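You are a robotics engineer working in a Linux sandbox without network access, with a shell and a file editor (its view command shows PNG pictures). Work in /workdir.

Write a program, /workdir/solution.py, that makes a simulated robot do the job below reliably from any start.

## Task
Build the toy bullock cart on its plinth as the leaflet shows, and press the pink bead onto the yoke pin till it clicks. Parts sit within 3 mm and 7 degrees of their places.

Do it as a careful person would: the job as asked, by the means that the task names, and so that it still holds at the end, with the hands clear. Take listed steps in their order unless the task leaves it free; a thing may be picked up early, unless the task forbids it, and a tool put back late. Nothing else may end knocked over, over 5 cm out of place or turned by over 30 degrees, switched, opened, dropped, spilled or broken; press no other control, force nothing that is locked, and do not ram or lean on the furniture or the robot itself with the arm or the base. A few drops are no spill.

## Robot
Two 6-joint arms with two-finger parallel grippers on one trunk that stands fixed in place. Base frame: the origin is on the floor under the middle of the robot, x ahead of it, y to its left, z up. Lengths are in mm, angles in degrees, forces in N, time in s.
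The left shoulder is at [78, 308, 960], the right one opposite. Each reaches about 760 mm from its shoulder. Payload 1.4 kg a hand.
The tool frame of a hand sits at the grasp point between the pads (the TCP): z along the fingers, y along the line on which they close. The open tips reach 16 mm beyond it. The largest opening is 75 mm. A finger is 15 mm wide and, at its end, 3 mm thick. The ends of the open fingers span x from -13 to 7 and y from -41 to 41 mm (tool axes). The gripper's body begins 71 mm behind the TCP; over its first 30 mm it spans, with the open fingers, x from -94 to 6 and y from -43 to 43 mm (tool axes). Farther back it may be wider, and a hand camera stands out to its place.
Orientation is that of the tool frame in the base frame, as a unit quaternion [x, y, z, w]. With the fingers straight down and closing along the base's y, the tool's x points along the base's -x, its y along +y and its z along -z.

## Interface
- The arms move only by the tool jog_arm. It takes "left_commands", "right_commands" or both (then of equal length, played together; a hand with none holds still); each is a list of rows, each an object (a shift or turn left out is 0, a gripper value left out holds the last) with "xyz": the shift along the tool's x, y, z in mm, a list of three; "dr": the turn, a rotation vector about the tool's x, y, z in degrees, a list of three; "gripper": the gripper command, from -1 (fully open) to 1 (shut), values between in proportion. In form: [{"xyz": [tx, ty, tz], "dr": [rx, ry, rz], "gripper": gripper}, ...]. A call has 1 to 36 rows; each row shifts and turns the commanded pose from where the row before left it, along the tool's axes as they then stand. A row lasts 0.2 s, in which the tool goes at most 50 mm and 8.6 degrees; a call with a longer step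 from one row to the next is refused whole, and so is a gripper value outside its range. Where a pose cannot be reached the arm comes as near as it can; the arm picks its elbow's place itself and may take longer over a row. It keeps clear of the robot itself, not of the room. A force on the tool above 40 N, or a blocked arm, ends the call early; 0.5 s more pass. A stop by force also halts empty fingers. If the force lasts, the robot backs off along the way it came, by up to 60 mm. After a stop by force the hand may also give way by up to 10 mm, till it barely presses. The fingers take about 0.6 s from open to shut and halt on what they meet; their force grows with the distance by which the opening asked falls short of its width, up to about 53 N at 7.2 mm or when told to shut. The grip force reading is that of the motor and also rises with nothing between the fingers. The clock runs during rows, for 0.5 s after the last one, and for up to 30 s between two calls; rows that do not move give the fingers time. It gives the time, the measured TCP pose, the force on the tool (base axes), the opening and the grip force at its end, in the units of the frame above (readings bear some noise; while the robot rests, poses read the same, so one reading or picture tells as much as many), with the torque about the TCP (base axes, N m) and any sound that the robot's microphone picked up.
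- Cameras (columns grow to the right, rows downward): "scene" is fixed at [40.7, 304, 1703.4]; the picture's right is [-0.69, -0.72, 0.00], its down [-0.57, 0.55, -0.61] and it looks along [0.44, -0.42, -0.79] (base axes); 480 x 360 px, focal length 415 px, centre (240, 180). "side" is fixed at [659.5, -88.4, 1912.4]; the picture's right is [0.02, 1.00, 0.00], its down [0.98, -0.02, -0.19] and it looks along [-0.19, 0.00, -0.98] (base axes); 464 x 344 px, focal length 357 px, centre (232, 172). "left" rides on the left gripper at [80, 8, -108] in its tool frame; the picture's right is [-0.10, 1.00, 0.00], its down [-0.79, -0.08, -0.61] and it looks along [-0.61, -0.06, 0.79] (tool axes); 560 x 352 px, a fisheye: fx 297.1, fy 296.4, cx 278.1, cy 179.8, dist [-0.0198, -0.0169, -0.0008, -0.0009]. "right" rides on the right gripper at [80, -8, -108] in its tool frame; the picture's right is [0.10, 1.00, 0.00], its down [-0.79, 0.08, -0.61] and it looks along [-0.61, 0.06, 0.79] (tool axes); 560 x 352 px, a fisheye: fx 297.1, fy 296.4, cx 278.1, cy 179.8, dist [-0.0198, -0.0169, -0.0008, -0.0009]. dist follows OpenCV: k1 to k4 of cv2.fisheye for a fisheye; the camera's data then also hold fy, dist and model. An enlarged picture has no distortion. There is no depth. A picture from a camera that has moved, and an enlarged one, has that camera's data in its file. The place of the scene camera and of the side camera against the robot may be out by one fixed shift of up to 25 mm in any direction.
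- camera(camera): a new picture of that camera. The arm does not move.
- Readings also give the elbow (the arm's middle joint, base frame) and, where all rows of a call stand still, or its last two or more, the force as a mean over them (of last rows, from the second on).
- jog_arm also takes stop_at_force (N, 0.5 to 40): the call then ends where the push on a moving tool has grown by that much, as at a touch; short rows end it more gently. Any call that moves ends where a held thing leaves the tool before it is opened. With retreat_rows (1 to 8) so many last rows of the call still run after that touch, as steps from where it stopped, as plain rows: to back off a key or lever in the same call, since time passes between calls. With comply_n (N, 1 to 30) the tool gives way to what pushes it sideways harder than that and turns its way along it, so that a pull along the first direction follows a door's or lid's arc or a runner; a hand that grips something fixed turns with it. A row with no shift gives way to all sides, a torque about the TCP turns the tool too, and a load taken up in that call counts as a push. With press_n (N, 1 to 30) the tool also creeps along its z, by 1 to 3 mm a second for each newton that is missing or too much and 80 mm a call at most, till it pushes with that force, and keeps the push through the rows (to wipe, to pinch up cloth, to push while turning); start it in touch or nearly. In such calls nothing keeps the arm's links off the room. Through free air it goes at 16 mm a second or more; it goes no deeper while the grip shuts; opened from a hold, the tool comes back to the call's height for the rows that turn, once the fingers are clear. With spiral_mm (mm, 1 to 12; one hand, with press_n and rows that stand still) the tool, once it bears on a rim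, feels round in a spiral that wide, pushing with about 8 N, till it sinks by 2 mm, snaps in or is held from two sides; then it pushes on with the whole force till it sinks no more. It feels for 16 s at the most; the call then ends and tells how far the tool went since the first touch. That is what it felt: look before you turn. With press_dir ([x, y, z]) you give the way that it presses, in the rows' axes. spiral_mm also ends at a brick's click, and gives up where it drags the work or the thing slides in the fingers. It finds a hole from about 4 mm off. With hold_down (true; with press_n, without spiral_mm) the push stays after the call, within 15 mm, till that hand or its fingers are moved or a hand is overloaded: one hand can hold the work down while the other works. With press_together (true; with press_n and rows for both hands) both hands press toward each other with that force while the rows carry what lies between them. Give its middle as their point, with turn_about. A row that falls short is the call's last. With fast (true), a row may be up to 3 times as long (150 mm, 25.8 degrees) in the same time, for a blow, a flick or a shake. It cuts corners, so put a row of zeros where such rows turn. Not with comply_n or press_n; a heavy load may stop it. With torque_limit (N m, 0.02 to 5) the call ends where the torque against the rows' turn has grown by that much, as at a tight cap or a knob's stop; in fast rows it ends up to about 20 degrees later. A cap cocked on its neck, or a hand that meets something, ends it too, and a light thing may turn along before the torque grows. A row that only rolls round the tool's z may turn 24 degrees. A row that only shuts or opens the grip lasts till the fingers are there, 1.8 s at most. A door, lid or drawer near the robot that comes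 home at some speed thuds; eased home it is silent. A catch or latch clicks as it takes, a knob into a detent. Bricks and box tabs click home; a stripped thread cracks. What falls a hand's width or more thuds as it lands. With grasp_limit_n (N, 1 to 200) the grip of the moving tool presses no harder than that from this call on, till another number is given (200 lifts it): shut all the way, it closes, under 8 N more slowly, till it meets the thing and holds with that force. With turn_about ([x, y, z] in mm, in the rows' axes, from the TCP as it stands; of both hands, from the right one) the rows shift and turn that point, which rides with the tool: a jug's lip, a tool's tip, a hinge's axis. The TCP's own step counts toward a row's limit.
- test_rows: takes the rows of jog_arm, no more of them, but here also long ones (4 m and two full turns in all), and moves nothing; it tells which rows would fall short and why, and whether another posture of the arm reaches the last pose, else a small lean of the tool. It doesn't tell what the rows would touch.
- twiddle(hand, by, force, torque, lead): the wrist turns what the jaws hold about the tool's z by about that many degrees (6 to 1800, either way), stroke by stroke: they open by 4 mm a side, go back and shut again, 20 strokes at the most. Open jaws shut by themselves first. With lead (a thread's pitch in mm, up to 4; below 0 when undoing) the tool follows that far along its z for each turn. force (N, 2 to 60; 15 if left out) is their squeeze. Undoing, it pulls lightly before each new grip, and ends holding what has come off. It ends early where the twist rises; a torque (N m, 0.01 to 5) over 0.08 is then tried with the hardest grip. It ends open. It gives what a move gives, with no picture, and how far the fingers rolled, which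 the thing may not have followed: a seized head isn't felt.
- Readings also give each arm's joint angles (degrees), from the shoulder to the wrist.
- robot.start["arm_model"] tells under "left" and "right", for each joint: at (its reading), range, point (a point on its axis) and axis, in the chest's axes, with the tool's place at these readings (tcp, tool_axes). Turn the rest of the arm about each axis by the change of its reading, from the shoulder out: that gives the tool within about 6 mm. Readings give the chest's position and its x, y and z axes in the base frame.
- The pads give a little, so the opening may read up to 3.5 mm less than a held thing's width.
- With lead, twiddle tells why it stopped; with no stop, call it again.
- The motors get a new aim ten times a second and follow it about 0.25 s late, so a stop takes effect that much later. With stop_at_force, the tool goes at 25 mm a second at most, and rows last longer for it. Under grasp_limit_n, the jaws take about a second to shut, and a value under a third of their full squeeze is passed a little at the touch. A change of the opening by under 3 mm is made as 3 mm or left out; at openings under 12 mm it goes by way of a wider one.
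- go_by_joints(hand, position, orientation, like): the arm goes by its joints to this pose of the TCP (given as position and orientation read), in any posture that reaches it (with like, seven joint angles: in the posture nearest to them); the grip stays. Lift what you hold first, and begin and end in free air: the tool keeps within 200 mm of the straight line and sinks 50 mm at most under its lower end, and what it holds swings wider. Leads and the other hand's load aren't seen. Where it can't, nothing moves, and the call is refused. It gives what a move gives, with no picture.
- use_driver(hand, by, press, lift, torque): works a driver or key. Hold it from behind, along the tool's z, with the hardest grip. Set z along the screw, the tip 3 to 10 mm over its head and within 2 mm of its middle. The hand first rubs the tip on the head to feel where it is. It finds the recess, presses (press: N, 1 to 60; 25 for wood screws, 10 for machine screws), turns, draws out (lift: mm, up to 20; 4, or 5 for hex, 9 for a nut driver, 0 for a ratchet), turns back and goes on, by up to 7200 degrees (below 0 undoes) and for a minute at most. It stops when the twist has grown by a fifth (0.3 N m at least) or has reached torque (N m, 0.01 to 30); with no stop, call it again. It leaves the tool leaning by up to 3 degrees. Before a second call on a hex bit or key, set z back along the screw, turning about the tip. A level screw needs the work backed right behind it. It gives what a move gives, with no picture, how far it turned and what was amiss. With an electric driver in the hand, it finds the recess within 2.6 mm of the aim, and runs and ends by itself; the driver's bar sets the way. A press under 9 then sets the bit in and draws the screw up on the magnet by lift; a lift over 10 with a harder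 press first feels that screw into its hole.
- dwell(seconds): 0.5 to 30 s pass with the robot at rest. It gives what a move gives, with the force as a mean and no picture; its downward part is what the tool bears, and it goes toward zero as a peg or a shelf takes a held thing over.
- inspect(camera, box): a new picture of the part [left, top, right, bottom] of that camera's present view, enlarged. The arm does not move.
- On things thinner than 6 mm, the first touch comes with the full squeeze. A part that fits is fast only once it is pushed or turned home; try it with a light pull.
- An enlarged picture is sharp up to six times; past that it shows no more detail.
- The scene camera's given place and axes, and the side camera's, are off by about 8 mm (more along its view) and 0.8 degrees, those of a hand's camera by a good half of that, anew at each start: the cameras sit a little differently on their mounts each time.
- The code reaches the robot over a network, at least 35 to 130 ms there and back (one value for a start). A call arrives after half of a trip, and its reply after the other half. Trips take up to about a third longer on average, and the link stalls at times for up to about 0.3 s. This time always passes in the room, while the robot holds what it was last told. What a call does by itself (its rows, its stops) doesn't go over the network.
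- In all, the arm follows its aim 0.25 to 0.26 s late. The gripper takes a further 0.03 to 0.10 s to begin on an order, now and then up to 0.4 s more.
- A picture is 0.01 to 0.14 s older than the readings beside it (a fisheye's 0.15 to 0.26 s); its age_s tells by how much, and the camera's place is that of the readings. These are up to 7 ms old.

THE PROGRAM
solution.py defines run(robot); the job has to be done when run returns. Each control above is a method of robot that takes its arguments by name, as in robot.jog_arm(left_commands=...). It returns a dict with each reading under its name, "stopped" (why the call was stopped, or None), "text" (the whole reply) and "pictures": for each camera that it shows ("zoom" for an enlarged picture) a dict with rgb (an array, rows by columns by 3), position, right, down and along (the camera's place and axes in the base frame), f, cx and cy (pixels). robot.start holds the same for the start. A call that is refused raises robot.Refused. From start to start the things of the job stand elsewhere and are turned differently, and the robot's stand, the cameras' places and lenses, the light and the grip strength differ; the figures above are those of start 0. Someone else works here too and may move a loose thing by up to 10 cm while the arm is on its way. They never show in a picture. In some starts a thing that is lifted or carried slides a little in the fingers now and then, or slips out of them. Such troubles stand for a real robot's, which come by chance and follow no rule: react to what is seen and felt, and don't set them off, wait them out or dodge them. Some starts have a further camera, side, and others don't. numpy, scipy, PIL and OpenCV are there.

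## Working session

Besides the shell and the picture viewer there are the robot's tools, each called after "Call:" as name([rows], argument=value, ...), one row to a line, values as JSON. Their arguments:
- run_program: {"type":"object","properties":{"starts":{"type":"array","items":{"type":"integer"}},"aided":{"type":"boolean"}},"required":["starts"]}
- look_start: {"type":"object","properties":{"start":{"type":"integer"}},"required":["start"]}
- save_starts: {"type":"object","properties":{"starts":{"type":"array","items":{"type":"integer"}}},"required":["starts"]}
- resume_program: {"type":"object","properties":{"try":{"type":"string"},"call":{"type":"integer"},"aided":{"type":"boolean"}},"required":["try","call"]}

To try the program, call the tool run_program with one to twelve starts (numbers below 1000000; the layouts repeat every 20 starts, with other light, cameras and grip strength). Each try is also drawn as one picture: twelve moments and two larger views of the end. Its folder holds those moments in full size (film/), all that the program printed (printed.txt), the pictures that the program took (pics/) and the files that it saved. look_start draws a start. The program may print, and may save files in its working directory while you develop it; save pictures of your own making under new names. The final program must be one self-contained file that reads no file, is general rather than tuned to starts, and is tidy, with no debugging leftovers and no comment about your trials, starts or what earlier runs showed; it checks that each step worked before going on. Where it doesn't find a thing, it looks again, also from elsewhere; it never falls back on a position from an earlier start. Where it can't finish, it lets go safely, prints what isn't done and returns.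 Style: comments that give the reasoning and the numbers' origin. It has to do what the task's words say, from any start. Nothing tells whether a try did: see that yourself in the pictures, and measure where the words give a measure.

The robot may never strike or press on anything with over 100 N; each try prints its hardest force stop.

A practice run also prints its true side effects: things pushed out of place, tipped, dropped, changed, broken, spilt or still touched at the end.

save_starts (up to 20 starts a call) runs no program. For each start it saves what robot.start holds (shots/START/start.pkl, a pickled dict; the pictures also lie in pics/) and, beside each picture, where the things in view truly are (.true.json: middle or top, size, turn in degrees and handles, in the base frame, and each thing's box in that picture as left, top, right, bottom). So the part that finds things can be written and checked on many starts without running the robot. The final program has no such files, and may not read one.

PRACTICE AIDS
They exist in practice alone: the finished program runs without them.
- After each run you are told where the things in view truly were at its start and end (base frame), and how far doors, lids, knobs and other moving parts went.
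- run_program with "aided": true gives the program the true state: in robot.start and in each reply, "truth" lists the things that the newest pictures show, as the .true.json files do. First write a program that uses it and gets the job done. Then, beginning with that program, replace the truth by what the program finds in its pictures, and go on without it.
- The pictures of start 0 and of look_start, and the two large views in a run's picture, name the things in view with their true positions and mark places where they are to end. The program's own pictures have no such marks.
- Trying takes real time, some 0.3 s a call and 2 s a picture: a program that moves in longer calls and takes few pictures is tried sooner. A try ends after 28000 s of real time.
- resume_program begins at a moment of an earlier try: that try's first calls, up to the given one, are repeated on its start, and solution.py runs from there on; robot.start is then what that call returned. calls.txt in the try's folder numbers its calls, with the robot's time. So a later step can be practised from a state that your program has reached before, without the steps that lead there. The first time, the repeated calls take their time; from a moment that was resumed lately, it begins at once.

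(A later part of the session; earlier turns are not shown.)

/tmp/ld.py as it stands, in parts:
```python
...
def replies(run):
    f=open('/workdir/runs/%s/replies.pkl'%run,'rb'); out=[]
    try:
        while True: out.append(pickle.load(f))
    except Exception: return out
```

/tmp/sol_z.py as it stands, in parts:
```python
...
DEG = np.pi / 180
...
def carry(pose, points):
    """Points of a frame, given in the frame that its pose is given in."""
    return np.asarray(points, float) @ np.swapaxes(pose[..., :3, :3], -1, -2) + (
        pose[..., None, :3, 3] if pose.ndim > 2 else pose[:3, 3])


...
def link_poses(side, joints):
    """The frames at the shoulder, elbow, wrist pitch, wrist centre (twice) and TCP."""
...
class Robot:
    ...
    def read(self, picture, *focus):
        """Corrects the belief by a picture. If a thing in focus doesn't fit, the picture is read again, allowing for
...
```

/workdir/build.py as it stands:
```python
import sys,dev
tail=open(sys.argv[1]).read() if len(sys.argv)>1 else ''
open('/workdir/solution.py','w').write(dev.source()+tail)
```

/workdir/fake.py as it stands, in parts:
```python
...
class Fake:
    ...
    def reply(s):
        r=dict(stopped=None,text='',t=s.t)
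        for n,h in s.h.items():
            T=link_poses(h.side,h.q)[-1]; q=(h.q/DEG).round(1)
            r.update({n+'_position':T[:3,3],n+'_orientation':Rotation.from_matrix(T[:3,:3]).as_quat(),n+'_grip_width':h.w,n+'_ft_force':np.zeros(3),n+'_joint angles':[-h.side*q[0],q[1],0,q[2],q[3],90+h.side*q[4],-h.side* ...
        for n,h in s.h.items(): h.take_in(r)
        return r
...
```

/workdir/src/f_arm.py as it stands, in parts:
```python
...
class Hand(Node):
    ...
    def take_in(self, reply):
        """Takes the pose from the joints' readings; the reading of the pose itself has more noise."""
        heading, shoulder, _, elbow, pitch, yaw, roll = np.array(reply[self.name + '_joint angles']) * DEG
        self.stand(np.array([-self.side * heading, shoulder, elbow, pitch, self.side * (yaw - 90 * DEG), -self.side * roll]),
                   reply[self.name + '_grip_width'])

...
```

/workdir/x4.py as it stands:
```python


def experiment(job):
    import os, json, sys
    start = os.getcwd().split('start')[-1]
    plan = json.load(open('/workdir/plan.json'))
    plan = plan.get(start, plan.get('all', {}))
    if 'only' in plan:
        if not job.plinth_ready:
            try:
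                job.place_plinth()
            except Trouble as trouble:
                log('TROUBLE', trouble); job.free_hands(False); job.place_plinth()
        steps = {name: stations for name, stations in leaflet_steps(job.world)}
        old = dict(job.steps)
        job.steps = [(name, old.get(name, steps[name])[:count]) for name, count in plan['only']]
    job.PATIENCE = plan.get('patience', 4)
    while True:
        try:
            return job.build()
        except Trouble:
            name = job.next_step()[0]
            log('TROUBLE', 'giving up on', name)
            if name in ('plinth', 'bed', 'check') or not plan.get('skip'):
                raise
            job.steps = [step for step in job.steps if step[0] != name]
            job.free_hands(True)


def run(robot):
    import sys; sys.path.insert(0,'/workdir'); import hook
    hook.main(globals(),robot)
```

```bash
cd /workdir; cat src/h_move.py
```

```text
# ---------------------------------------------------------------- getting about, and looking

def around(point, radius):
    return point + radius * SPREAD_OUT


class Robot:
    """Both arms and all cameras, with what is known of the things."""

    PARKED = np.array([75, -5, 95, 80, 0, 0]) * DEG       # the left hand up and out to its side
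    APART = 60      # a little nearer to each other, the robot holds the arms back by itself

    def __init__(self, robot):
        self.world = World()
        self.hands = [Hand(self.world, robot, name) for name in ('left', 'right')]
        self.cameras = [Camera(self.world, robot, name) for name in ('scene', 'side') if name in robot.start['pictures']]
        self.not_at = {name: [] for name in self.world.kinds}      # places that looked right from afar, and weren't

    def other(self, hand):
        return self.hands[hand is self.hands[0]]

    @staticmethod
    def balls(hand, joints, opening):
        """The balls that cover an arm and what it holds, in each of these postures."""
        centres, radii = arm_balls(hand.side, joints, np.full(len(joints), opening))
        tools = link_poses(hand.side, joints)[-1]
        if hand.held is not None:
            points = hand.held.shape.points
            points = np.vstack([points[(steps(100, 1) * len(points)).astype(int)], hand.held.shape.extremes[::2]])
            centres = np.hstack([centres, carry(tools @ hand.held.local, points)])
            radii = np.r_[radii, np.full(len(points), 2)]
        return carry(hand.true_pose(tools) @ inverse(tools), centres), radii

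    def gaps_between_arms(self, hand, joints, others=()):
        """For each posture, the gap to the other arm as it stands and in the other postures given."""
        other = self.other(hand)
        (mine, radii), (theirs, their_radii) = (
            (centres[:, few], radii[few]) for centres, radii in (
                self.balls(hand, joints, OPEN), self.balls(other, np.array([other.joints, *others]), other.width))
            for few in [(radii > 10) | (np.arange(len(radii)) % 6 == 0)])
        gaps = [(cdist(mine.reshape(-1, 3), centres) - their_radii).min(1) for centres in theirs]
        return (np.min(gaps, 0).reshape(len(joints), -1) - radii).min(1)

    def way_to(self, hand, goal, opening):
        """Postures that lead to the goal clear of all things, by raising or unfolding the arm if need be. The other
        arm is in the way only if it holds something. Returns the room to spare, the path and all postures along it."""
        room, best = Room(self.world, hand.held), (-np.inf,)
        detours = [(first, last, 0, 0) for first, last in sorted(itertools.product((0, 6, 13, 22, 34), repeat=2), key=sum)]
        detours += [(up, up, aside, out) for aside, out in ((0, 20), (0, 40), (20, 0), (40, 0), (30, 30)) for up in (0, 13)]
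        for first, last, aside, out in detours:
            ends = [joints + DEG * np.array([hand.side * aside, -up, -out, 0, 0, 0])
                    for joints, up in ((hand.joints, first), (goal, last)) if up or aside or out]
            path = [hand.joints, *np.clip(np.reshape(ends, (-1, 6)), LOWEST - 5 * DEG, HIGHEST), goal]
            joints = np.vstack([np.linspace(a, b, int(abs(b - a).max() / (2 * DEG)) + 2) for a, b in zip(path, path[1:])])
            centres, radii = self.balls(hand, joints, max(opening, hand.width))
            gaps = room.gaps(centres, radii)
            if self.other(hand).held is not None:
                gaps = np.minimum(gaps, self.gaps_between_arms(hand, joints) - self.APART + Room.FAR)
            # Near its ends a way can't be clearer than they are.
            travel = np.r_[0, np.cumsum(np.linalg.norm(np.diff(centres[:, 0], axis=0), axis=1))]
            needed = np.minimum(np.minimum(gaps[0] + 0.15 * travel, gaps[-1] + 0.15 * (travel[-1] - travel)), Room.FAR) - 4
            if (gaps - needed).min() > best[0]:
                best = (gaps - needed).min(), path[1:], joints
            if best[0] >= 0:
                break
        return best

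    def travel(self, hand, goal, opening=None, elbow_room=50):
        """Takes an arm through free air to a posture. The other arm makes way, and leaves it that much room there."""
        if not np.all(np.isfinite(goal)):
            raise Trouble('the place is out of reach')
        _, path, joints = self.way_to(hand, goal, hand.width if opening is None else opening)
        gaps = self.gaps_between_arms(hand, joints)
        if gaps.min() < min(self.APART, gaps[0] - 5) or gaps[-1] < self.APART + elbow_room:
            self.park(self.other(hand))
        hand.go(path, opening=opening)

    def park(self, hand):
        """Takes an empty hand out of the way; a part is never carried beyond the table."""
        goal = self.PARKED * (hand.side, 1, 1, 1, 1, 1)
        if hand.held is None and abs(goal - hand.joints).max() > 5 * DEG:
            hand.go(self.way_to(hand, goal, hand.width)[1])

    def viewpoints(self, hand, target, distances, steep, others):
        """For each direction of sight, the handiest posture in which the arm is clear of all else, with its cost."""
        azimuth, down, distance, roll = (grid.ravel() for grid in np.meshgrid(
            np.arange(-180, 180, 15) * DEG, np.arange(12, 90, 11) * DEG, distances, np.arange(0, 360, 30) * DEG, indexing='ij'))
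        # The fingers fill one half of the picture, so the target goes into the other half.
        cameras = (shift(target) @ turn(Z, azimuth) @ turn(Y, down + 90 * DEG) @ turn(Z, roll)
                   @ shift(-distance[:, None] * Z) @ turn(X, -(10 + distance / 40) * DEG))
        joints = hand.joints_for(cameras @ inverse(hand.camera.local))
        costs = np.nan_to_num(strain(joints) + ((down / DEG - steep) / 25) ** 2 + (distance - distances[0]) / 150
                              + 0.6 * np.linalg.norm(joints - hand.joints, axis=-1), nan=np.inf, posinf=np.inf)
        by_roll = costs.reshape(-1, 12)
        usable = np.flatnonzero(by_roll < np.sort(by_roll)[:, 3:4])
        if len(usable) and self.other(hand).held is not None:
            usable = usable[self.gaps_between_arms(hand, joints[usable], others) > self.APART + 5]
        if len(usable):
            usable = usable[Room(self.world).gaps(*self.balls(hand, joints[usable], OPEN)) > 22]
        best = {(azimuth[k], down[k]): k for k in usable[np.argsort(-costs[usable])]}
        return [(costs[k], hand, joints[k]) for k in best.values()]

    def rank_views(self, hands, target, distances, steep, judge=None, sights=(), others=()):
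        """Postures of these hands, if empty, in which the camera looks at the target from about that steeply above
        (degrees), best first. The judge tells the cost of what a camera would see; earlier lines of sight are shunned."""
        options = sum((self.viewpoints(hand, target, distances, steep, others) for hand in hands if hand.held is None), [])
        ranked, real = [], self.world.remember()
        for cost, hand, joints in sorted(options, key=lambda option: option[0])[:60]:
            if cost < min([option[0] for option in ranked], default=np.inf) or len(ranked) < 4:
                hand.stand(joints, OPEN)
                sight = unit(target - hand.camera.pose()[:3, 3])
                cost += sum(5 * np.exp(-(angle_between(sight, other) / (30 * DEG)) ** 2) for other in sights)
                ranked.append((cost + (0 if judge is None else judge(hand.camera)), hand, joints, sight))
                self.world.restore(real)
        return sorted(ranked, key=lambda option: option[0])

    def take_view(self, ranked, sights):
        """Goes to the first of these views to which there is a clear way. Returns its camera, or None."""
        for _, hand, joints, sight in ranked[:8]:
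            if self.way_to(hand, joints, OPEN)[0] > -8:
                self.travel(hand, joints, OPEN, 0)
                sights.append(sight)
                return hand.camera

    def view(self, things, points, distances, steep, sights):
        """Brings a hand's camera to where a picture of these points shows most of these things."""
        def judge(camera):
            shown = [min(1, e.worth.sum() / 30) for e in self.world.edges(camera.preview(points), things, 50)]
            return 8 * (1 - sum(shown) / len(things))

        target = (points.min(0) + points.max(0)) / 2
        return self.take_view(self.rank_views(self.hands, target, distances, steep, judge if things else None, sights), sights)

    def look(self, camera, points, *focus):
        return self.read(camera.zoom(points), *focus)

    def read(self, picture, *focus):
        """Corrects the belief by a picture. If a thing in focus doesn't fit, the picture is read again, allowing for
        a small and then a large jolt. The picture then tells each thing's support."""
        world, camera = self.world, picture.camera
        things = [thing for thing in world.scenery if isinstance(thing, Thing) and (not focus or thing.large or any(
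            np.linalg.norm(thing.middle() - other.middle()) < other.shape.reach + 60 for other in focus))]
        things += [finger for hand in self.hands for finger in hand.fingers if camera.hand is not None]
        before, best, strays = world.remember(), -np.inf, []
        for jolt in (0, 1, 3):
            for hand in self.hands:     # the joints have some play even at rest
                hand.wander(0.7 + 12 * jolt ** 2 * (hand is camera.hand or hand.held in focus))
            for thing in strays:
                thing.jolt(jolt)
            edges = world.track(picture, things)
            support = {e.thing: e.support for e in edges}
            worth = sum(support.get(thing, world.FAIR) for thing in focus) - 0.03 * jolt
            if worth > best:
                best, picture.support, after = worth, support, world.remember()
                picture.edges, picture.jolt = edges, jolt  # DEV
            world.restore(before)
            strays += [thing for thing in focus if support.get(thing, 1) < thing.good - 0.05 * (jolt > 0) and thing not in strays]
            if all(picture.support.get(thing, 1) >= thing.good - 0.07 * (jolt > 0) for thing in focus):
                break
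        world.restore(after)
        return picture

    def allowed(self, thing):
        """Where a thing can be: the trays stand to either side, the leaflet behind."""
        low, high = {'left tray': ((280, 50), (800, 570)), 'right tray': ((280, -600), (800, -80)), 'plinth': ((230, -350), (800, 300)),
                     'leaflet': ((680, -500), (1100, 500))}.get(thing.name, ((200, -750), (850, 750)))

        def allowed(points):
            fine = np.all((points[..., :2] > low) & (points[..., :2] < high), -1)
            if not thing.large:
                fine = fine & self.world.on_table(points, (8, 40))
            for place in self.not_at[thing.name]:
                fine = fine & (np.linalg.norm((points - place)[..., :2], axis=-1) > 18)
            return fine
        return allowed

    def seek_in(self, pictures, things):
        world = self.world
        all_odds = [Odds(picture, world.scenery) for picture in pictures]
        for thing in things:
            if thing not in world.scenery and world.find(thing, all_odds, self.allowed(thing)):
                # Of a tray, a look from afar is enough.
                thing.checked = thing.large and thing is not world.plinth
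                if thing.large:
                    for picture in pictures:
                        world.track(picture, [other for other in world.scenery if other.rides_on(thing)])

    @staticmethod
    def patch(x, y, half_x, half_y):
        return np.array([(x + a, y + b, z) for a in (-half_x, half_x) for b in (-half_y, half_y) for z in (TABLE_TOP, TABLE_TOP + 60)])

    def search(self, things):
        """Seeks whichever of these things have no known place: with the fixed cameras, then from above with a hand."""
        world = self.world

        def missing():
            return [thing for thing in things if thing not in world.scenery]

        for camera in self.cameras:
            if missing():
                for hand in self.hands:
                    self.park(hand)
                pictures = [self.look(camera, self.patch(520, y, 260, 250)) for y in (-400, -30, 340)]
                wide = camera.zoom(self.patch(620, 0, 400, 700) + 250 * np.outer(np.arange(8) == 7, Z))
                if world.table not in world.scenery:
                    world.see_table(pictures + [wide])
                    self.seek_in(pictures, [world.left_tray, world.right_tray, world.plinth])
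                    self.seek_in([wide], [world.leaflet])
                if camera.name == 'scene':      # the things found so far have corrected the camera's place
                    world.see_table(pictures + [wide])
                self.seek_in(pictures, things)
        edge = world.table.pose()[0, 3] + world.table.shape.points[:, 0].min()
        places = [np.array([edge + x, y, TABLE_TOP + 20]) for x in (110, 330) for y in (-480, -240, 0, 240, 480)]
        while missing() and places:
            # The search spreads from where the thing was last seen or, at first, from the side where such parts are kept.
            first = missing()[0]
            hint = first.middle() if first.local[:3, 3].any() else (500, 350 if first.name in ('linchpin', 'bead') else -450, TABLE_TOP)
            points = self.patch(*places.pop(np.argmin(np.linalg.norm(np.subtract(places, hint), axis=1)))[:2], 140, 150)
            camera = self.view([], points, (300, 360), 70, [])
            if camera is not None:
                self.seek_in([self.look(camera, points)], things)
        return not missing()

    def refind(self, thing, picture, radius):
        """Finds a thing anew near its believed place, however it may lie there."""
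        world, place, before = self.world, thing.middle(), self.world.remember()
        end_for_end = shift(thing.shape.middle) @ turn(X, np.pi) @ shift(-thing.shape.middle)
        believed = [(None, thing.pose())] + [(None, thing.pose() @ end_for_end)] * thing.kind.round
        world.hide(thing)
        found = world.find(thing, [Odds(picture, world.scenery)],
                           lambda points: np.linalg.norm((points - place)[..., :2], axis=-1) < radius, believed)
        if not found:
            world.restore(before)
        thing.checked = found
        return found

    def spot(self, camera, thing, points):
        """Whether a thing shows about where it is believed to be; in doubt it is sought anew around there."""
        picture = self.look(camera, points, thing)
        thing.support = picture.support.get(thing, 0)
        return (thing.support >= thing.good and self.world.overhang(thing) < 4) or self.refind(thing, picture, 20 + thing.shape.reach / 2)

    def inspect_closely(self, thing):
        """Whether the thing is near its believed place. One clear view is enough, or two poor ones that agree."""
        sights, places, reach = [], [], thing.shape.reach
        for _ in range(3):
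            points = around(thing.middle(), reach + 40)
            camera = self.view([thing], points, reach + np.array([170, 240, 320]), 70 if thing.parent is None else 50, sights)
            if camera is None:
                break
            if (self.spot(camera, thing, points) if thing.large else self.refind(thing, self.look(camera, points), 45)
                    ) or self.refind(thing, self.look(camera, around(thing.middle(), reach + 120)), 150):
                agrees = any(np.linalg.norm(thing.middle() - place) < 5 for place in places)
                if thing.support > thing.good - (0.12 if agrees else 0.03):
                    return True
                places.append(thing.middle())
            elif not places and (thing.parent is None or len(sights) > 1):
                break
        return False

    def locate(self, thing):
        """Makes sure, from near by, where and how a thing lies."""
        if isinstance(thing.parent, Thing):
            self.locate(thing.parent)
        for _ in range(5):
            if thing in self.world.scenery and thing.checked:
                return
            if not self.search([thing]):
                break
            thing.checked = self.inspect_closely(thing)
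            if not thing.checked:
                self.not_at[thing.name].append(thing.middle())
                self.world.lose(thing)
        self.not_at[thing.name] = []
        if not (thing in self.world.scenery and thing.checked):
            raise Trouble(f'the {thing.name} is nowhere to be seen')
```

```bash
cd /workdir; cat plan.json; python build.py x4.py; (timeout 400 python -u dry.py 6 19 > /tmp/dry.txt 2>&1 &); timeout 240 python -u fake.py x4.py 9 2>&1 | grep -v "^   " | tail -30 | cut -c1-220; cat /tmp/dry.txt
```

```text
{"limit":9000,"all":{"patience":4,"skip":1}}
88 the bullock does not sit right
106 the bullock does not sit right
121 the bullock does not sit right
136 the bullock does not sit right
136 giving up on bullock
161 the bed does not sit right
176 the bed does not sit right
191 the bed does not sit right
231 the wheel does not sit right
== 6 moves 24 total 102 fails [] 115 s
   plinth to [435. -85. 740.] [  0.   0. -75.] cost 161 stay 278 of 61 | plinth: R0(6)>(8 e82) | bullock: R1(17)>(20 e70) | bullock: s9 R21(43)>via[611 -94 0.0](38 e49) R28(48)>via[534 -449 0.0](47 e67) R13(48)>via[503 -447 1.0](40 e81) R0(6)>(5 e101) | bed: L5(30)>(28 e90) | wheel: L0(6)>(8 e66) | wheel: L1(0)>(31 e83) | linchpin: L3(8)>(6 e82) | linchpin: L23(12)>via[480 266 0.0](11 e90) L10(36)>(53 e70) | driver: R4(49)>(42 e91) | churn: R6(30)>(66 e80) | yellow: R1(6)>(5 e77) | yellow: R1(18)>(19 e76) | red: R0(6)>(8 e77) | red: R0(6)>(6 e67) | red: R0(18)>(17 e65) | red: R1(18)>(20 e84) | rail: R4(6)>(4 e71) | rail: R10(13)>(14 e63) | yoke: R14(28)>(27 e89) | bead: L8(12)>(76 e74)
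== 19 moves 25 total 123 fails [] 115 s
   plinth to [486. -15. 740.] [  0.   0. -34.] cost 223 stay 383 of 26 | bead*: s9 L13(3)>via[555 182 0.0](22 e65) | plinth: R5(30)>(29 e56) | bullock: R8(19)>via[490 -336 1.0](19 e83) R0(16)>(16 e75) | bullock: s9 R19(51)>via[499 -394 0.0](49 e59) R15(39)>via[547 -343 1.0](78 e123) R1(23)>(23 e56) | bed: L5(18)>(15 e70) | wheel: L0(6)>(9 e72) | wheel: L0(6)>(7 e69) | linchpin: L5(8)>(6 e67) | linchpin: L1(4)>(6 e62) | driver: R6(7)>(80 e129) | churn: R8(31)>(65 e91) | yellow: R1(30)>(32 e95) | yellow: R2(30)>(31 e71) | red: R0(6)>(7 e71) | red: R0(18)>(21 e64) | red: R1(18)>(19 e67) | red: R2(42)>(42 e74) | rail: R4(6)>(5 e67) | rail: R10(13)>(12 e68) | yoke: R15(28)>(29 e58) | bead: L17(36)>via[428 -111 1.0](44 e67) R3(18)>(27 e61)
```

Call:
run_program(starts=[29,33])

```text
start 29: the program ran to its end; ended at 1563 s after 840 calls; force stops 0; side effects: none; picture: runs/028_start29/film.png
truly, at the start (base frame, mm): cart plinth middle [455.0, 44.0, 777.0], turned -89.0 degrees; brass linchpin middle [481.0, 214.0, 755.0], turned 8.0 degrees; cart side rail middle [448.0, -193.0, 768.0], turned -86.0 degrees; cart wheel middle [395.0, 306.0, 785.0], turned -90.0 degrees; cart wheel middle [395.0, 431.0, 785.0], turned -90.0 degrees; brass linchpin middle [462.0, 517.0, 755.0], turned -62.0 degrees; cart side rail middle [493.0, -190.0, 768.0], turned -86.0 degrees; red cart stake middle [344.0, -208.0, 777.0], turned 94.0 degrees; wooden bullock middle [555.0, -337.0, 798.0], turned 28.0 degrees; yellow cart stake middle [340.0, -159.0, 777.0], turned 94.0 degrees; red cart stake middle [347.0, -258.0, 777.0], turned 94.0 degrees; red cart stake middle [390.0, -155.0, 777.0], turned 94.0 degrees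; cart bed middle [510.0, 368.0, 782.0], turned -90.0 degrees; yellow cart stake middle [397.0, -255.0, 777.0], turned 94.0 degrees; red cart stake middle [393.0, -205.0, 777.0], turned 94.0 degrees; toy milk churn middle [251.0, -246.0, 753.0], turned -82.0 degrees
truly, at the end (base frame, mm): cart plinth middle [382.0, 34.0, 777.0], turned -19.0 degrees; brass linchpin middle [335.0, 114.0, 808.0], turned 159.0 degrees; cart side rail middle [322.0, 79.0, 860.0], turned -19.0 degrees; cart wheel middle [327.0, 97.0, 798.0], turned -20.0 degrees; cart wheel middle [485.0, 312.0, 798.0], turned -80.0 degrees; brass linchpin middle [295.0, 2.0, 808.0], turned 109.0 degrees; cart side rail middle [306.0, 37.0, 860.0], turned 160.0 degrees; red cart stake middle [348.0, 22.0, 837.0], turned -79.0 degrees; wooden bullock middle [469.0, 44.0, 792.0], turned -19.0 degrees; yellow cart stake middle [321.0, 79.0, 837.0], turned -92.0 degrees; red cart stake middle [484.0, -301.0, 786.0], turned 160.0 degrees; red cart stake middle [462.0, -438.0, 770.0], turned -155.0 degrees; cart bed middle [368.0, 39.0, 812.0], turned -20.0 degrees; yellow cart stake middle [306.0, 37.0, 837.0], turned 146.0 degrees; red cart stake middle [393.0, -206.0, 777.0], turned 94.0 degrees; toy milk churn middle [293.0, 65.0, 835.0], turned 86.0 degrees
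65 the bullock slipped out of the right hand
249 a move of the right arm ended early: right hand out of reach, approached as far as the arm can
253 a move of the right arm ended early: right hand out of reach, approached as far as the arm can
271 a move of the right arm ended early: right hand out of reach, approached as far as the arm can
275 a move of the right arm ended early: right hand out of reach, approached as far as the arm can
275 giving up on wheel
292 a move of the right arm ended early: right hand out of reach, approached as far as the arm can
658 a move of the left arm ended early: left hand out of reach, approached as far as the arm can
662 a move of the left arm ended early: left hand out of reach, approached as far as the arm can
686 a move of the left arm ended early: left hand out of reach, approached as far as the arm can
690 a move of the left arm ended early: left hand out of reach, approached as far as the arm can
690 giving up on red stake
810 a move of the left arm ended early: left hand out of reach, approached as far as the arm can
814 there is no way to take the bead to its place
827 a move of the left arm ended early: left hand out of reach, approached as far as the arm can
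836 a move of the left arm ended early: left hand out of reach, approached as far as the arm can
836 giving up on bead
DONE fitted 14 calls 840 t 1562

start 33: the program ran to its end; ended at 2347 s after 1298 calls; force stops 1, the hardest at 40 N; side effects: none; picture: runs/028_start33/film.png
truly, at the start (base frame, mm): cart plinth middle [510.0, 15.0, 777.0], turned 105.0 degrees; brass linchpin middle [484.0, 464.0, 755.0], turned -116.0 degrees; cart side rail middle [523.0, -224.0, 768.0], turned -91.0 degrees; cart wheel middle [495.0, 256.0, 785.0], turned -90.0 degrees; cart wheel middle [495.0, 381.0, 785.0], turned -90.0 degrees; brass linchpin middle [423.0, 473.0, 755.0], turned -148.0 degrees; cart side rail middle [568.0, -224.0, 768.0], turned -91.0 degrees; red cart stake middle [418.0, -231.0, 777.0], turned 89.0 degrees; wooden bullock middle [625.0, -421.0, 798.0], turned -6.0 degrees; yellow cart stake middle [419.0, -181.0, 777.0], turned 89.0 degrees; red cart stake middle [418.0, -281.0, 777.0], turned 89.0 degrees; red cart stake middle [469.0, -181.0, 777.0], turned 89.0 degrees; cart bed middle [610.0, 318.0, 782.0], turned -90.0 degrees; yellow cart stake middle [468.0, -281.0, 777.0], turned 89.0 degrees; red cart stake middle [468.0, -231.0, 777.0], turned 89.0 degrees; toy milk churn middle [419.0, -440.0, 768.0], turned 107.0 degrees
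truly, at the end (base frame, mm): cart plinth middle [488.0, 8.0, 777.0], turned -37.0 degrees; brass linchpin middle [464.0, 99.0, 808.0], turned 127.0 degrees; cart side rail middle [417.0, 33.0, 860.0], turned 143.0 degrees; cart wheel middle [454.0, 84.0, 799.0], turned 143.0 degrees; cart wheel middle [440.0, 311.0, 766.0], turned 76.0 degrees; brass linchpin middle [395.0, 2.0, 808.0], turned -20.0 degrees; cart side rail middle [443.0, 69.0, 860.0], turned 143.0 degrees; red cart stake middle [451.0, 7.0, 837.0], turned -82.0 degrees; wooden bullock middle [529.0, -70.0, 792.0], turned -37.0 degrees; yellow cart stake middle [416.0, 32.0, 837.0], turned 146.0 degrees; red cart stake middle [381.0, 59.0, 837.0], turned 159.0 degrees; red cart stake middle [478.0, 43.0, 837.0], turned -111.0 degrees; cart bed middle [476.0, 17.0, 812.0], turned -37.0 degrees; yellow cart stake middle [443.0, 69.0, 837.0], turned 115.0 degrees; red cart stake middle [408.0, 95.0, 837.0], turned 177.0 degrees; toy milk churn middle [412.0, 64.0, 835.0], turned -67.0 degrees
37 the plinth slipped out of the left hand
65 the fingers do not get round the plinth
91 the fingers do not get round the plinth
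370 the wheel does not go home
382 the bed is not where it should be
401 audit bed
401 audit wheel
412 the bed is not between the fingers
461 the bed does not sit right
473 audit bullock
480 a move of the right arm ended early: stopped in row 4 (right hand): the force on the tool passed its limit at 40 N (the readings are from after the stop); the commanded pose is now the measured one
497 the fingers do not get round the bullock
640 there is no way to take the wheel to its place
642 there is no way to take the wheel to its place
647 there is no way to take the wheel to its place
649 there is no way to take the wheel to its place
649 giving up on wheel
706 the fingers closed to 0 mm on the linchpin, not to 12 mm
747 something holds the left arm up
821 the driver slipped out of the right hand
1294 a move of the right arm ended early: stopped in row 4 (right hand): the arm was blocked; the commanded pose is now the measured one
DONE fitted 18 calls 1298 t 2347
```

View /workdir/runs/028_start29/film.png

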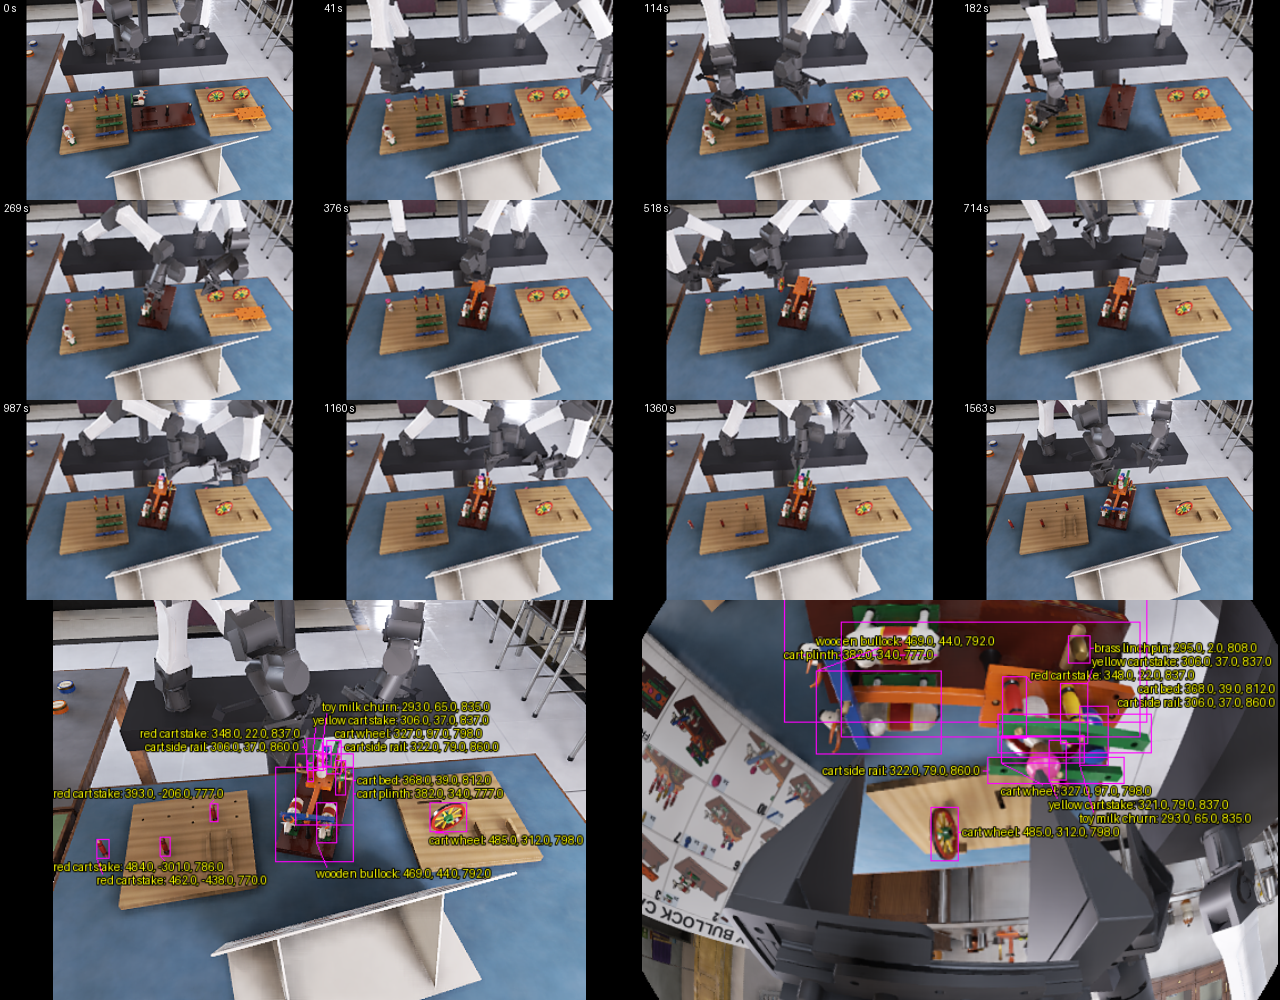

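```bash
cd /workdir; cat /tmp/ld.py; ls runs/028_start29; grep -n "TROUBLE\|pick\|^fit\|put \| fit " runs/028_start29/log.txt | cut -c1-230 | head -90
```

```text
import sys,os; sys.path.insert(0,'/workdir')
import dev,hook,pickle,numpy as np,time,cv2
ns=dev.load(); globals().update(ns)
np.set_printoptions(suppress=True,linewidth=200,precision=2,legacy='1.25')
class R:
    class Refused(Exception): pass
def ck(run,n): return hook.load(ns,R(),'/workdir/runs/%s/ck/%04d.pkl'%(run,n))
def replies(run):
    f=open('/workdir/runs/%s/replies.pkl'%run,'rb'); out=[]
    try:
        while True: out.append(pickle.load(f))
    except Exception: return out
calls.txt
ck
film
film.png
log.txt
o
pics
printed.txt
replies.pkl
solution.py
35:[24 56/106] pick bullock right cost 3.8 direct w 28.2 at [342. -42. 765.] z [-0.   -0.24 -0.97] grasp [-3. 13. 51.] q [ 43.  50.  83.  54. -10.  43.]
41:[31 94/136] put bullock at [ 484. -329.  769.] up [-0.87  0.5   0.  ] z [ 0.24 -0.13 -0.96]
45:[37 107/162] pick plinth left cost 0.0 direct w 15.8 at [455.  65. 804.] z [ 0.07  0.07 -0.99] grasp [-20.  -0.  64.] q [-37.  49.  76.  55.   2.  98.]
57:[48 126/182] put plinth at [384.  35. 740.] up [0. 0. 1.] z [-0.04  0.09 -0.99]
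62:[54 134/200] pick bullock right cost 18.3 via w 6.8 at [ 474. -294.  785.] z [ 0.5  -0.3  -0.81] grasp [-24.  16.  28.] q [  6.  28. 121.  -2. -20.  31.]
73:[65 155/221] TROUBLE the bullock slipped out of the right hand
78:[67 158/235] pick bullock right cost 16.2 via w 28.3 at [ 451. -308.  781.] z [ 0.43 -0.23 -0.87] grasp [-3. 12. 54.] q [ 10.  29. 125.  -0. -17. -54.]
86:[76 187/261] put bullock at [600. -44. 740.] up [0. 0. 1.] z [ 0.85  0.01 -0.52]
90:[82 204/289] pick bullock right cost 1.1 direct w 28.2 at [602. -62. 791.] z [ 0.24  0.5  -0.83] grasp [-14.   1.  50.] q [ 21.  59.  61.  31.  24. -67.]
102:[93 225/312] fit bullock at [427. -19. 749.] z [ 0.42 -0.38 -0.82] q [ 47.  51.  72.  55. -35.  61.]
160:[131 276/400] pick bullock right cost 0.5 direct w 28.2 at [ 528. -349.  807.] z [ 0.16  0.36 -0.92] grasp [-13.  -1.  50.] q [-11.  54.  66.  55.  26. -35.]
177:[147 300/428] fit bullock at [452.  52. 750.] z [ 0.39  0.11 -0.91] q [ 42.  46.  82.  28. -11.  63.]
223:[178 351/524] pick bed left cost 0.5 direct w 60.0 at [510. 447. 789.] z [ 0.01  0.1  -0.99] grasp [-19.  -0.  12.] q [ 10.  53.  74.  53.   6. 102.]
233:[187 366/541] fit bed at [314.  60. 806.] z [-0.08  0.02 -1.  ] q [-41.  37.  94.  56.  -4. -20.]
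260:[206 398/603] pick wheel left cost 0.1 direct w 7.9 at [394. 319. 829.] z [ 0.02  0.04 -1.  ] grasp [-44.   9.  -0.] q [ -5.  25. 110.  48.   4.  87.]
270:[216 415/623] fit wheel at [327. 100. 798.] z [-0.05 -0.07 -1.  ] q [-26.  30. 100.  54.  -6.  -5.]
305:[238 440/681] pick wheel left cost 0.1 direct w 7.9 at [395. 443. 829.] z [ 0.01  0.04 -1.  ] grasp [-44.   9.  -0.] q [ 27.  33.  96.  52.   4. -60.]
312:[245 454/693] fit wheel at [299.  23. 798.] z [ 0.07  0.07 -0.99] q [-52.  44.  76.  61.   2. -33.]
315:[249 471/715] TROUBLE a move of the right arm ended early: right hand out of reach, approached as far as the arm can
317:[250 472/717] fit wheel at [299.  22. 799.] z [ 0.07  0.08 -0.99] q [-52.  45.  73.  66.   5. -30.]
320:[253 476/723] TROUBLE a move of the right arm ended early: right hand out of reach, approached as far as the arm can
321:[254 477/727] put wheel at [480. 310. 797.] up [-0.98 -0.18 -0.09] z [ 0.1  -0.01 -0.99]
327:[262 495/749] pick wheel left cost 0.5 direct w 7.9 at [486. 290. 837.] z [ 0.02  0.01 -1.  ] grasp [-40.  18.  -0.] q [  4.  41.  82.  58.   2. -95.]
333:[268 508/761] fit wheel at [299.  23. 799.] z [ 0.04  0.08 -1.  ] q [-54.  41.  83.  60.   1. -33.]
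336:[271 515/771] TROUBLE a move of the right arm ended early: right hand out of reach, approached as far as the arm can
338:[272 516/773] fit wheel at [299.  22. 799.] z [ 0.03  0.08 -1.  ] q [-53.  41.  81.  63.   3. -32.]
341:[275 520/779] TROUBLE a move of the right arm ended early: right hand out of reach, approached as far as the arm can
342:[275 520/779] TROUBLE giving up on wheel
343:[276 521/783] put wheel at [480. 310. 797.] up [0.98 0.18 0.08] z [ 0.09  0.02 -1.  ]
348:[282 537/803] pick linchpin left cost 1.0 direct w 11.8 at [459. 517. 766.] z [ 0.04  0.1  -0.99] grasp [ 0. -1. 17.] q [ 30.  57.  69.  52.   6. -54.]
355:[289 551/814] fit linchpin at [292.   4. 805.] z [-0.05 -0.11 -0.99] q [-53.  35.  93.  52.  -9.  58.]
358:[292 560/824] TROUBLE a move of the right arm ended early: right hand out of reach, approached as far as the arm can
360:[293 561/826] fit linchpin at [292.   4. 805.] z [-0.05 -0.11 -0.99] q [-53.  34.  94.  52.  -6.  59.]
496:[384 673/1011] pick linchpin left cost 1.3 direct w 11.8 at [478. 215. 772.] z [-0.02  0.09 -1.  ] grasp [ 0. -1. 20.] q [-18.  56.  72.  57.   7.  67.]
503:[391 686/1021] fit linchpin at [330. 115. 804.] z [-0.04 -0.09 -1.  ] q [-23.  23. 113.  48.  -6. -92.]
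570:[434 751/1131] pick driver right cost 0.0 direct w 21.7 at [ 374. -368.  790.] z [-0.04 -0.09 -1.  ] grasp [ 0.  0. 34.] q [-19.  23. 122.  35.  -3.  97.]
581:[445 771/1147] fit driver at [332.  52. 816.] z [ 0.07  0.06 -1.  ] q [52. 45. 69. 59. -2. 10.]
652:[496 849/1262] pick churn right cost 12.4 via w 27.0 at [ 255. -246.  764.] z [-0.06  0.02 -1.  ] grasp [11. -0. 12.] q [  9.  18. 140.  24.   4.  28.]
658:[502 865/1275] put churn at [ 410. -301.  771.] up [-0.   -0.99 -0.14] z [ 0.   -0.07 -1.  ]
662:[508 877/1291] pick churn right cost 4.2 direct w 27.0 at [ 411. -325.  778.] z [-0.    0.69 -0.73] grasp [ 9. -0. 21.] q [-26.  55.  93.  54.  39.  55.]
669:[515 892/1305] fit churn at [291.  66. 815.] z [ 0.26  0.77 -0.58] q [ 53.  15. 140. -30.  13. -11.]
696:[532 918/1349] pick yellow stake right cost 0.8 direct w 11.2 at [ 338. -157.  798.] z [ 0.04 -0.08 -1.  ] grasp [-0.  1. 42.] q [ 22.  19. 124.  36.  -3.  93.]
705:[541 937/1366] fit yellow stake at [320.  80. 815.] z [-0.03  0.12 -0.99] q [ 58.  46.  64.  62.   5. -43.]
779:[593 1033/1502] pick yellow stake right cost 1.4 direct w 11.2 at [ 392. -252.  797.] z [ 0.44 -0.22 -0.87] grasp [-3.  2. 41.] q [ 13.  15. 134.   7. -16.  37.]
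788:[602 1052/1517] fit yellow stake at [304.  38. 816.] z [ 0.46  0.21 -0.86] q [ 58.  19. 110.  22. -17.  28.]
818:[620 1076/1566] pick red stake right cost 0.0 direct w 11.2 at [ 342. -207.  792.] z [ 0.06 -0.08 -1.  ] grasp [-0.  0. 37.] q [ 31.  17. 130.  31.  -3. -94.]
825:[627 1093/1578] fit red stake at [347.  24. 815.] z [-0.07  0.08 -0.99] q [41. 37. 84. 57.  6. 90.]
852:[646 1126/1629] pick red stake right cost 0.0 direct w 11.2 at [ 345. -257.  792.] z [ 0.09 -0.04 -1.  ] grasp [-0.  0. 37.] q [  4.  20. 126.  29.   1.  31.]
860:[654 1142/1641] fit red stake at [279.  97. 815.] z [-0.02  0.09 -1.  ] q [ 63.  46.  66.  61.   2. -37.]
863:[658 1160/1658] TROUBLE a move of the left arm ended early: left hand out of reach, approached as far as the arm can
865:[659 1162/1661] fit red stake at [279.  96. 815.] z [-0.01  0.1  -1.  ] q [ 64.  46.  65.  62.   4. -36.]
868:[662 1166/1667] TROUBLE a move of the left arm ended early: left hand out of reach, approached as far as the arm can
869:[663 1167/1672] put red stake at [ 480. -300.  765.] up [-0.01  0.01  1.  ] z [ 0.09  0.05 -0.99]
876:[673 1191/1699] pick red stake right cost 0.0 direct w 11.2 at [ 388. -154.  793.] z [ 0.03 -0.08 -1.  ] grasp [-0.  0. 37.] q [ 19.  30. 111.  38.  -4.  90.]
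886:[682 1208/1712] fit red stake at [277.  95. 815.] z [-0.02  0.08 -1.  ] q [ 64.  46.  65.  62.   2. -36.]
889:[686 1226/1729] TROUBLE a move of the left arm ended early: left hand out of reach, approached as far as the arm can
891:[687 1227/1733] fit red stake at [278.  95. 815.] z [-0.01  0.09 -1.  ] q [ 64.  47.  63.  63.   4. -35.]
894:[690 1231/1738] TROUBLE a move of the left arm ended early: left hand out of reach, approached as far as the arm can
895:[690 1231/1738] TROUBLE giving up on red stake
896:[691 1233/1744] put red stake at [ 460. -440.  749.] up [-0.02  0.01  1.  ] z [ 0.09  0.05 -0.99]
901:[697 1248/1762] pick rail right cost 3.5 direct w 12.0 at [ 445. -191.  779.] z [ 0.01 -0.1  -0.99] grasp [-1.  0. 15.] q [ 23.  44.  93.  44.  -6. -71.]
911:[707 1266/1776] fit rail at [320.  81. 854.] z [ 0.1  -0.04 -0.99] q [ 64.  41.  73.  64.  -7. -98.]
955:[737 1303/1832] pick rail right cost 3.5 direct w 12.0 at [ 490. -190.  779.] z [-0.01  0.1  -0.99] grasp [ 1.  0. 15.] q [ 7. 46. 89. 44.  8. 93.]
966:[749 1328/1853] fit rail at [304.  38. 855.] z [ 0.09 -0.06 -0.99] q [ 63.  31.  88.  60.  -7. -98.]
1001:[773 1368/1922] pick yoke right cost 5.9 direct w 11.4 at [ 534. -175.  779.] z [-0.04  0.5  -0.87] grasp [-10.  -0.  15.] q [ 10.  55.  70.  51.  32. -83.]
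1012:[783 1385/1936] fit yoke at [468.   6. 815.] z [ 0.16  0.48 -0.86] q [ 35.  44.  76.  34.  17. -33.]
1050:[807 1411/1998] pick bead left cost 11.3 direct w 21.9 at [284. 290. 763.] z [ 0.36  0.01 -0.93] grasp [13. -5. 10.] q [ -5.  11. 153.  -4.   3.  -1.]
1053:[810 1434/2018] TROUBLE a move of the left arm ended early: left hand out of reach, approached as far as the arm can
1059:[814 1441/2067] TROUBLE there is no way to take the bead to its place
1067:[820 1480/2124] pick bead left cost 15.0 direct w 21.9 at [287. 295. 762.] z [ 0.29  0.2  -0.94] grasp [13. -4. 11.] q [-10.  14. 148.   6.  14.   1.]
1071:[822 1500/2161] pick bead left cost 13.5 direct w 21.9 at [285. 297. 762.] z [ 0.3   0.02 -0.95] grasp [13. -4. 11.] q [ -1.  14. 147.   6.   1.   2.]
1075:[827 1522/2184] TROUBLE a move of the left arm ended early: left hand out of reach, approached as far as the arm can
1082:[833 1533/2214] pick bead left cost 18.5 direct w 21.9 at [287. 295. 759.] z [ 0.34  0.09 -0.94] grasp [11. -4. 10.] q [ -6.  11. 152.   1.   5.  -2.]
1084:[836 1554/2232] TROUBLE a move of the left arm ended early: left hand out of reach, approached as far as the arm can
1085:[836 1554/2232] TROUBLE giving up on bead
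```

```bash
cd /workdir; cat > /tmp/a1.py <<'E'
exec(open('/tmp/ld.py').read())
rs=replies('028_start29'); print(len(rs), type(rs[0]), len(rs[0]) if isinstance(rs[0],(tuple,list)) else '')
for i,r in enumerate(rs):
    rep=r[-1] if isinstance(r,(tuple,list)) else r
    ks=[k for k in rep if 'out of reach' in k]
    if ks:
        h=ks[0].split()[0]; side=1 if h=='left' else -1
        a=np.array(rep[h+'_joint angles']); q=np.array([-side*a[0],a[1],a[3],a[4],side*(a[5]-90),-side*a[6]])
        P=link_poses(side,q*DEG); o='left' if h=='right' else 'right'
        print(i+1,rep[ks[0]]); print('    q',q.round(),'tcp',P[-1][:3,3].round(),'z',P[-1][:3,2],'x',P[-1][:3,0],'elbow',P[1][:3,3].round(),'wrist',P[3][:3,3].round(),'cam',carry(P[-1],np.array([80,8*side,-108.])).round(),'other',np.round(rep[o+'_position']))
E
python /tmp/a1.py; sed -n 305,322p runs/028_start29/log.txt | cut -c1-200
```

```text
841 <class 'tuple'> 3
250 row 21 (row 21: the arm would meet the robot's body; short by 8.0 mm and 4.0 degrees)
    q [-41.  46. 131.  75.  56.  40.] tcp [ 266. -274.  890.] z [ 0.15  0.97 -0.18] x [0.43 0.1  0.9 ] elbow [ 218. -436. 1145.] wrist [ 223. -440.  880.] cam [ 277. -369.  984.] other [281. -48. 840.]
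254 row 1 (row 1: the arm would meet the robot's body; short by 11.0 mm and 5.0 degrees)
    q [-41.  46. 131.  75.  57.  40.] tcp [ 268. -274.  890.] z [ 0.16  0.97 -0.18] x [0.43 0.09 0.9 ] elbow [ 218. -436. 1145.] wrist [ 223. -440.  880.] cam [ 278. -370.  984.] other [286. -37. 846.]
272 row 1 (row 1: the arm would meet the robot's body; short by 11.0 mm and 5.0 degrees)
    q [-41.  46. 131.  75.  57.  40.] tcp [ 268. -274.  889.] z [ 0.16  0.97 -0.18] x [0.43 0.09 0.9 ] elbow [ 219. -436. 1144.] wrist [ 223. -439.  879.] cam [ 278. -369.  983.] other [258. -36. 834.]
276 row 1 (row 1: the arm would meet the robot's body; short by 11.0 mm and 5.0 degrees)
    q [-41.  46. 131.  75.  57.  40.] tcp [ 268. -274.  889.] z [ 0.16  0.97 -0.18] x [0.43 0.09 0.9 ] elbow [ 219. -436. 1144.] wrist [ 223. -439.  879.] cam [ 278. -369.  983.] other [264. -27. 841.]
293 row 1 (row 1: the arm would meet the robot's body; short by 5.0 mm and 6.0 degrees)
    q [-40.  46. 131.  74.  57.  41.] tcp [ 267. -273.  889.] z [ 0.15  0.97 -0.18] x [0.44 0.09 0.89] elbow [ 219. -436. 1144.] wrist [ 222. -439.  879.] cam [ 278. -369.  983.] other [297.   3. 854.]
659 row 25 (row 25: the arm would meet the robot's body; short by 16.0 mm and 8.0 degrees)
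    q [ 42.  50. 126.  76. -54. -42.] tcp [274. 289. 873.] z [ 0.14 -0.97 -0.19] x [ 0.47 -0.1   0.87] elbow [ 224.  450. 1130.] wrist [230. 455. 866.] cam [290. 384. 967.] other [278.  97. 887.]
663 row 1 (row 1: the arm would meet the robot's body; short by 10.0 mm and 6.0 degrees)
    q [ 42.  50. 126.  76. -54. -42.] tcp [274. 289. 873.] z [ 0.14 -0.97 -0.19] x [ 0.48 -0.1   0.87] elbow [ 224.  450. 1129.] wrist [230. 455. 866.] cam [290. 384. 967.] other [276. 102. 891.]
687 row 24 (row 24: the arm would meet the robot's body; short by 6.0 mm and 3.0 degrees)
    q [ 44.  49. 125.  76. -52. -41.] tcp [271. 295. 875.] z [ 0.13 -0.97 -0.21] x [ 0.44 -0.14  0.89] elbow [ 219.  451. 1134.] wrist [230. 462. 871.] cam [285. 387. 972.] other [278.  96. 887.]
691 row 1 (row 1: the arm would meet the robot's body; short by 14.0 mm and 7.0 degrees)
    q [ 44.  49. 125.  76. -52. -41.] tcp [271. 294. 874.] z [ 0.13 -0.97 -0.21] x [ 0.44 -0.13  0.89] elbow [ 219.  451. 1134.] wrist [230. 461. 870.] cam [286. 387. 971.] other [274. 103. 898.]
811 row 7 (row 7: the arm would meet the robot's body; short by 13.0 mm and 0.0 degrees)
    q [-10.   7. 149.  12.  12.  -7.] tcp [278. 289. 781.] z [ 0.24  0.16 -0.96] x [-0.97  0.07 -0.23] elbow [ 113.  290. 1222.] wrist [280. 259. 950.] cam [174. 285. 867.] other [462.   0. 871.]
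828 row 2 (row 2: the arm would meet the robot's body; short by 4.0 mm and 1.0 degrees)
    q [ -2.  13. 147.   7.   1.   2.] tcp [291. 298. 764.] z [ 0.23  0.01 -0.97] x [-0.97  0.06 -0.23] elbow [ 138.  298. 1218.] wrist [295. 294. 936.] cam [189. 310. 851.] other [372. -30. 941.]
837 row 5 (row 5: the arm would meet the robot's body; short by 13.0 mm and 0.0 degrees)
    q [ -8.   6. 150.  10.   7.  -2.] tcp [275. 292. 778.] z [ 0.24  0.1  -0.96] x [-0.97  0.1  -0.23] elbow [ 109.  294. 1222.] wrist [277. 271. 949.] cam [172. 298. 865.] other [371. -31. 941.]
[238 440/681] pick wheel left cost 0.1 direct w 7.9 at [395. 443. 829.] z [ 0.01  0.04 -1.  ] grasp [-44.   9.  -0.] q [ 27.  33.  96.  52.   4. -60.]
[240 446/686]     look left j0 wheel 0.82
[242 449/689]     look left j0 wheel 0.80
[242 449/689]       trim [[0.9, -1.9, -1.6]] [ 0.    0.33  0.    0.   -0.59 -1.01] False
[243 451/690]       trim [[1.2, 0.7, 0.3]] [0. 0. 0. 0. 0. 0.] True
[243 451/690]   grasp error [-0.7 -1.2 -0.3] [ 0.3 -0.5  1. ]
[244 452/692]   width 7.0
[245 454/693] fit wheel at [299.  23. 798.] z [ 0.07  0.07 -0.99] q [-52.  44.  76.  61.   2. -33.]
[248 465/708]     look left j0 bed 0.76 wheel 0.79
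[248 465/708]    miss [[5.03, -4.36, 80.24]] was [[0.9, -4.4, 68.4]] [-2.   1.7  1. ] sd [1.16 0.65 0.28]
[249 471/715] TROUBLE a move of the right arm ended early: right hand out of reach, approached as far as the arm can
[250 472/716] CHECKPOINT 250 4
[250 472/717] fit wheel at [299.  22. 799.] z [ 0.07  0.08 -0.99] q [-52.  45.  73.  66.   5. -30.]
[252 474/720]     look left j0 bed 0.76 wheel 0.78
[252 474/720]    miss [[0.51, -2.68, 67.73]] was [[-1.7, -4.1, 63.0]] [-0.   4.9 -0.1] sd [1.12 0.57 0.27]
[253 476/723] TROUBLE a move of the right arm ended early: right hand out of reach, approached as far as the arm can
[254 477/727] put wheel at [480. 310. 797.] up [-0.98 -0.18 -0.09] z [ 0.1  -0.01 -0.99]
[256 484/737]     look left j0 wheel 0.77
```

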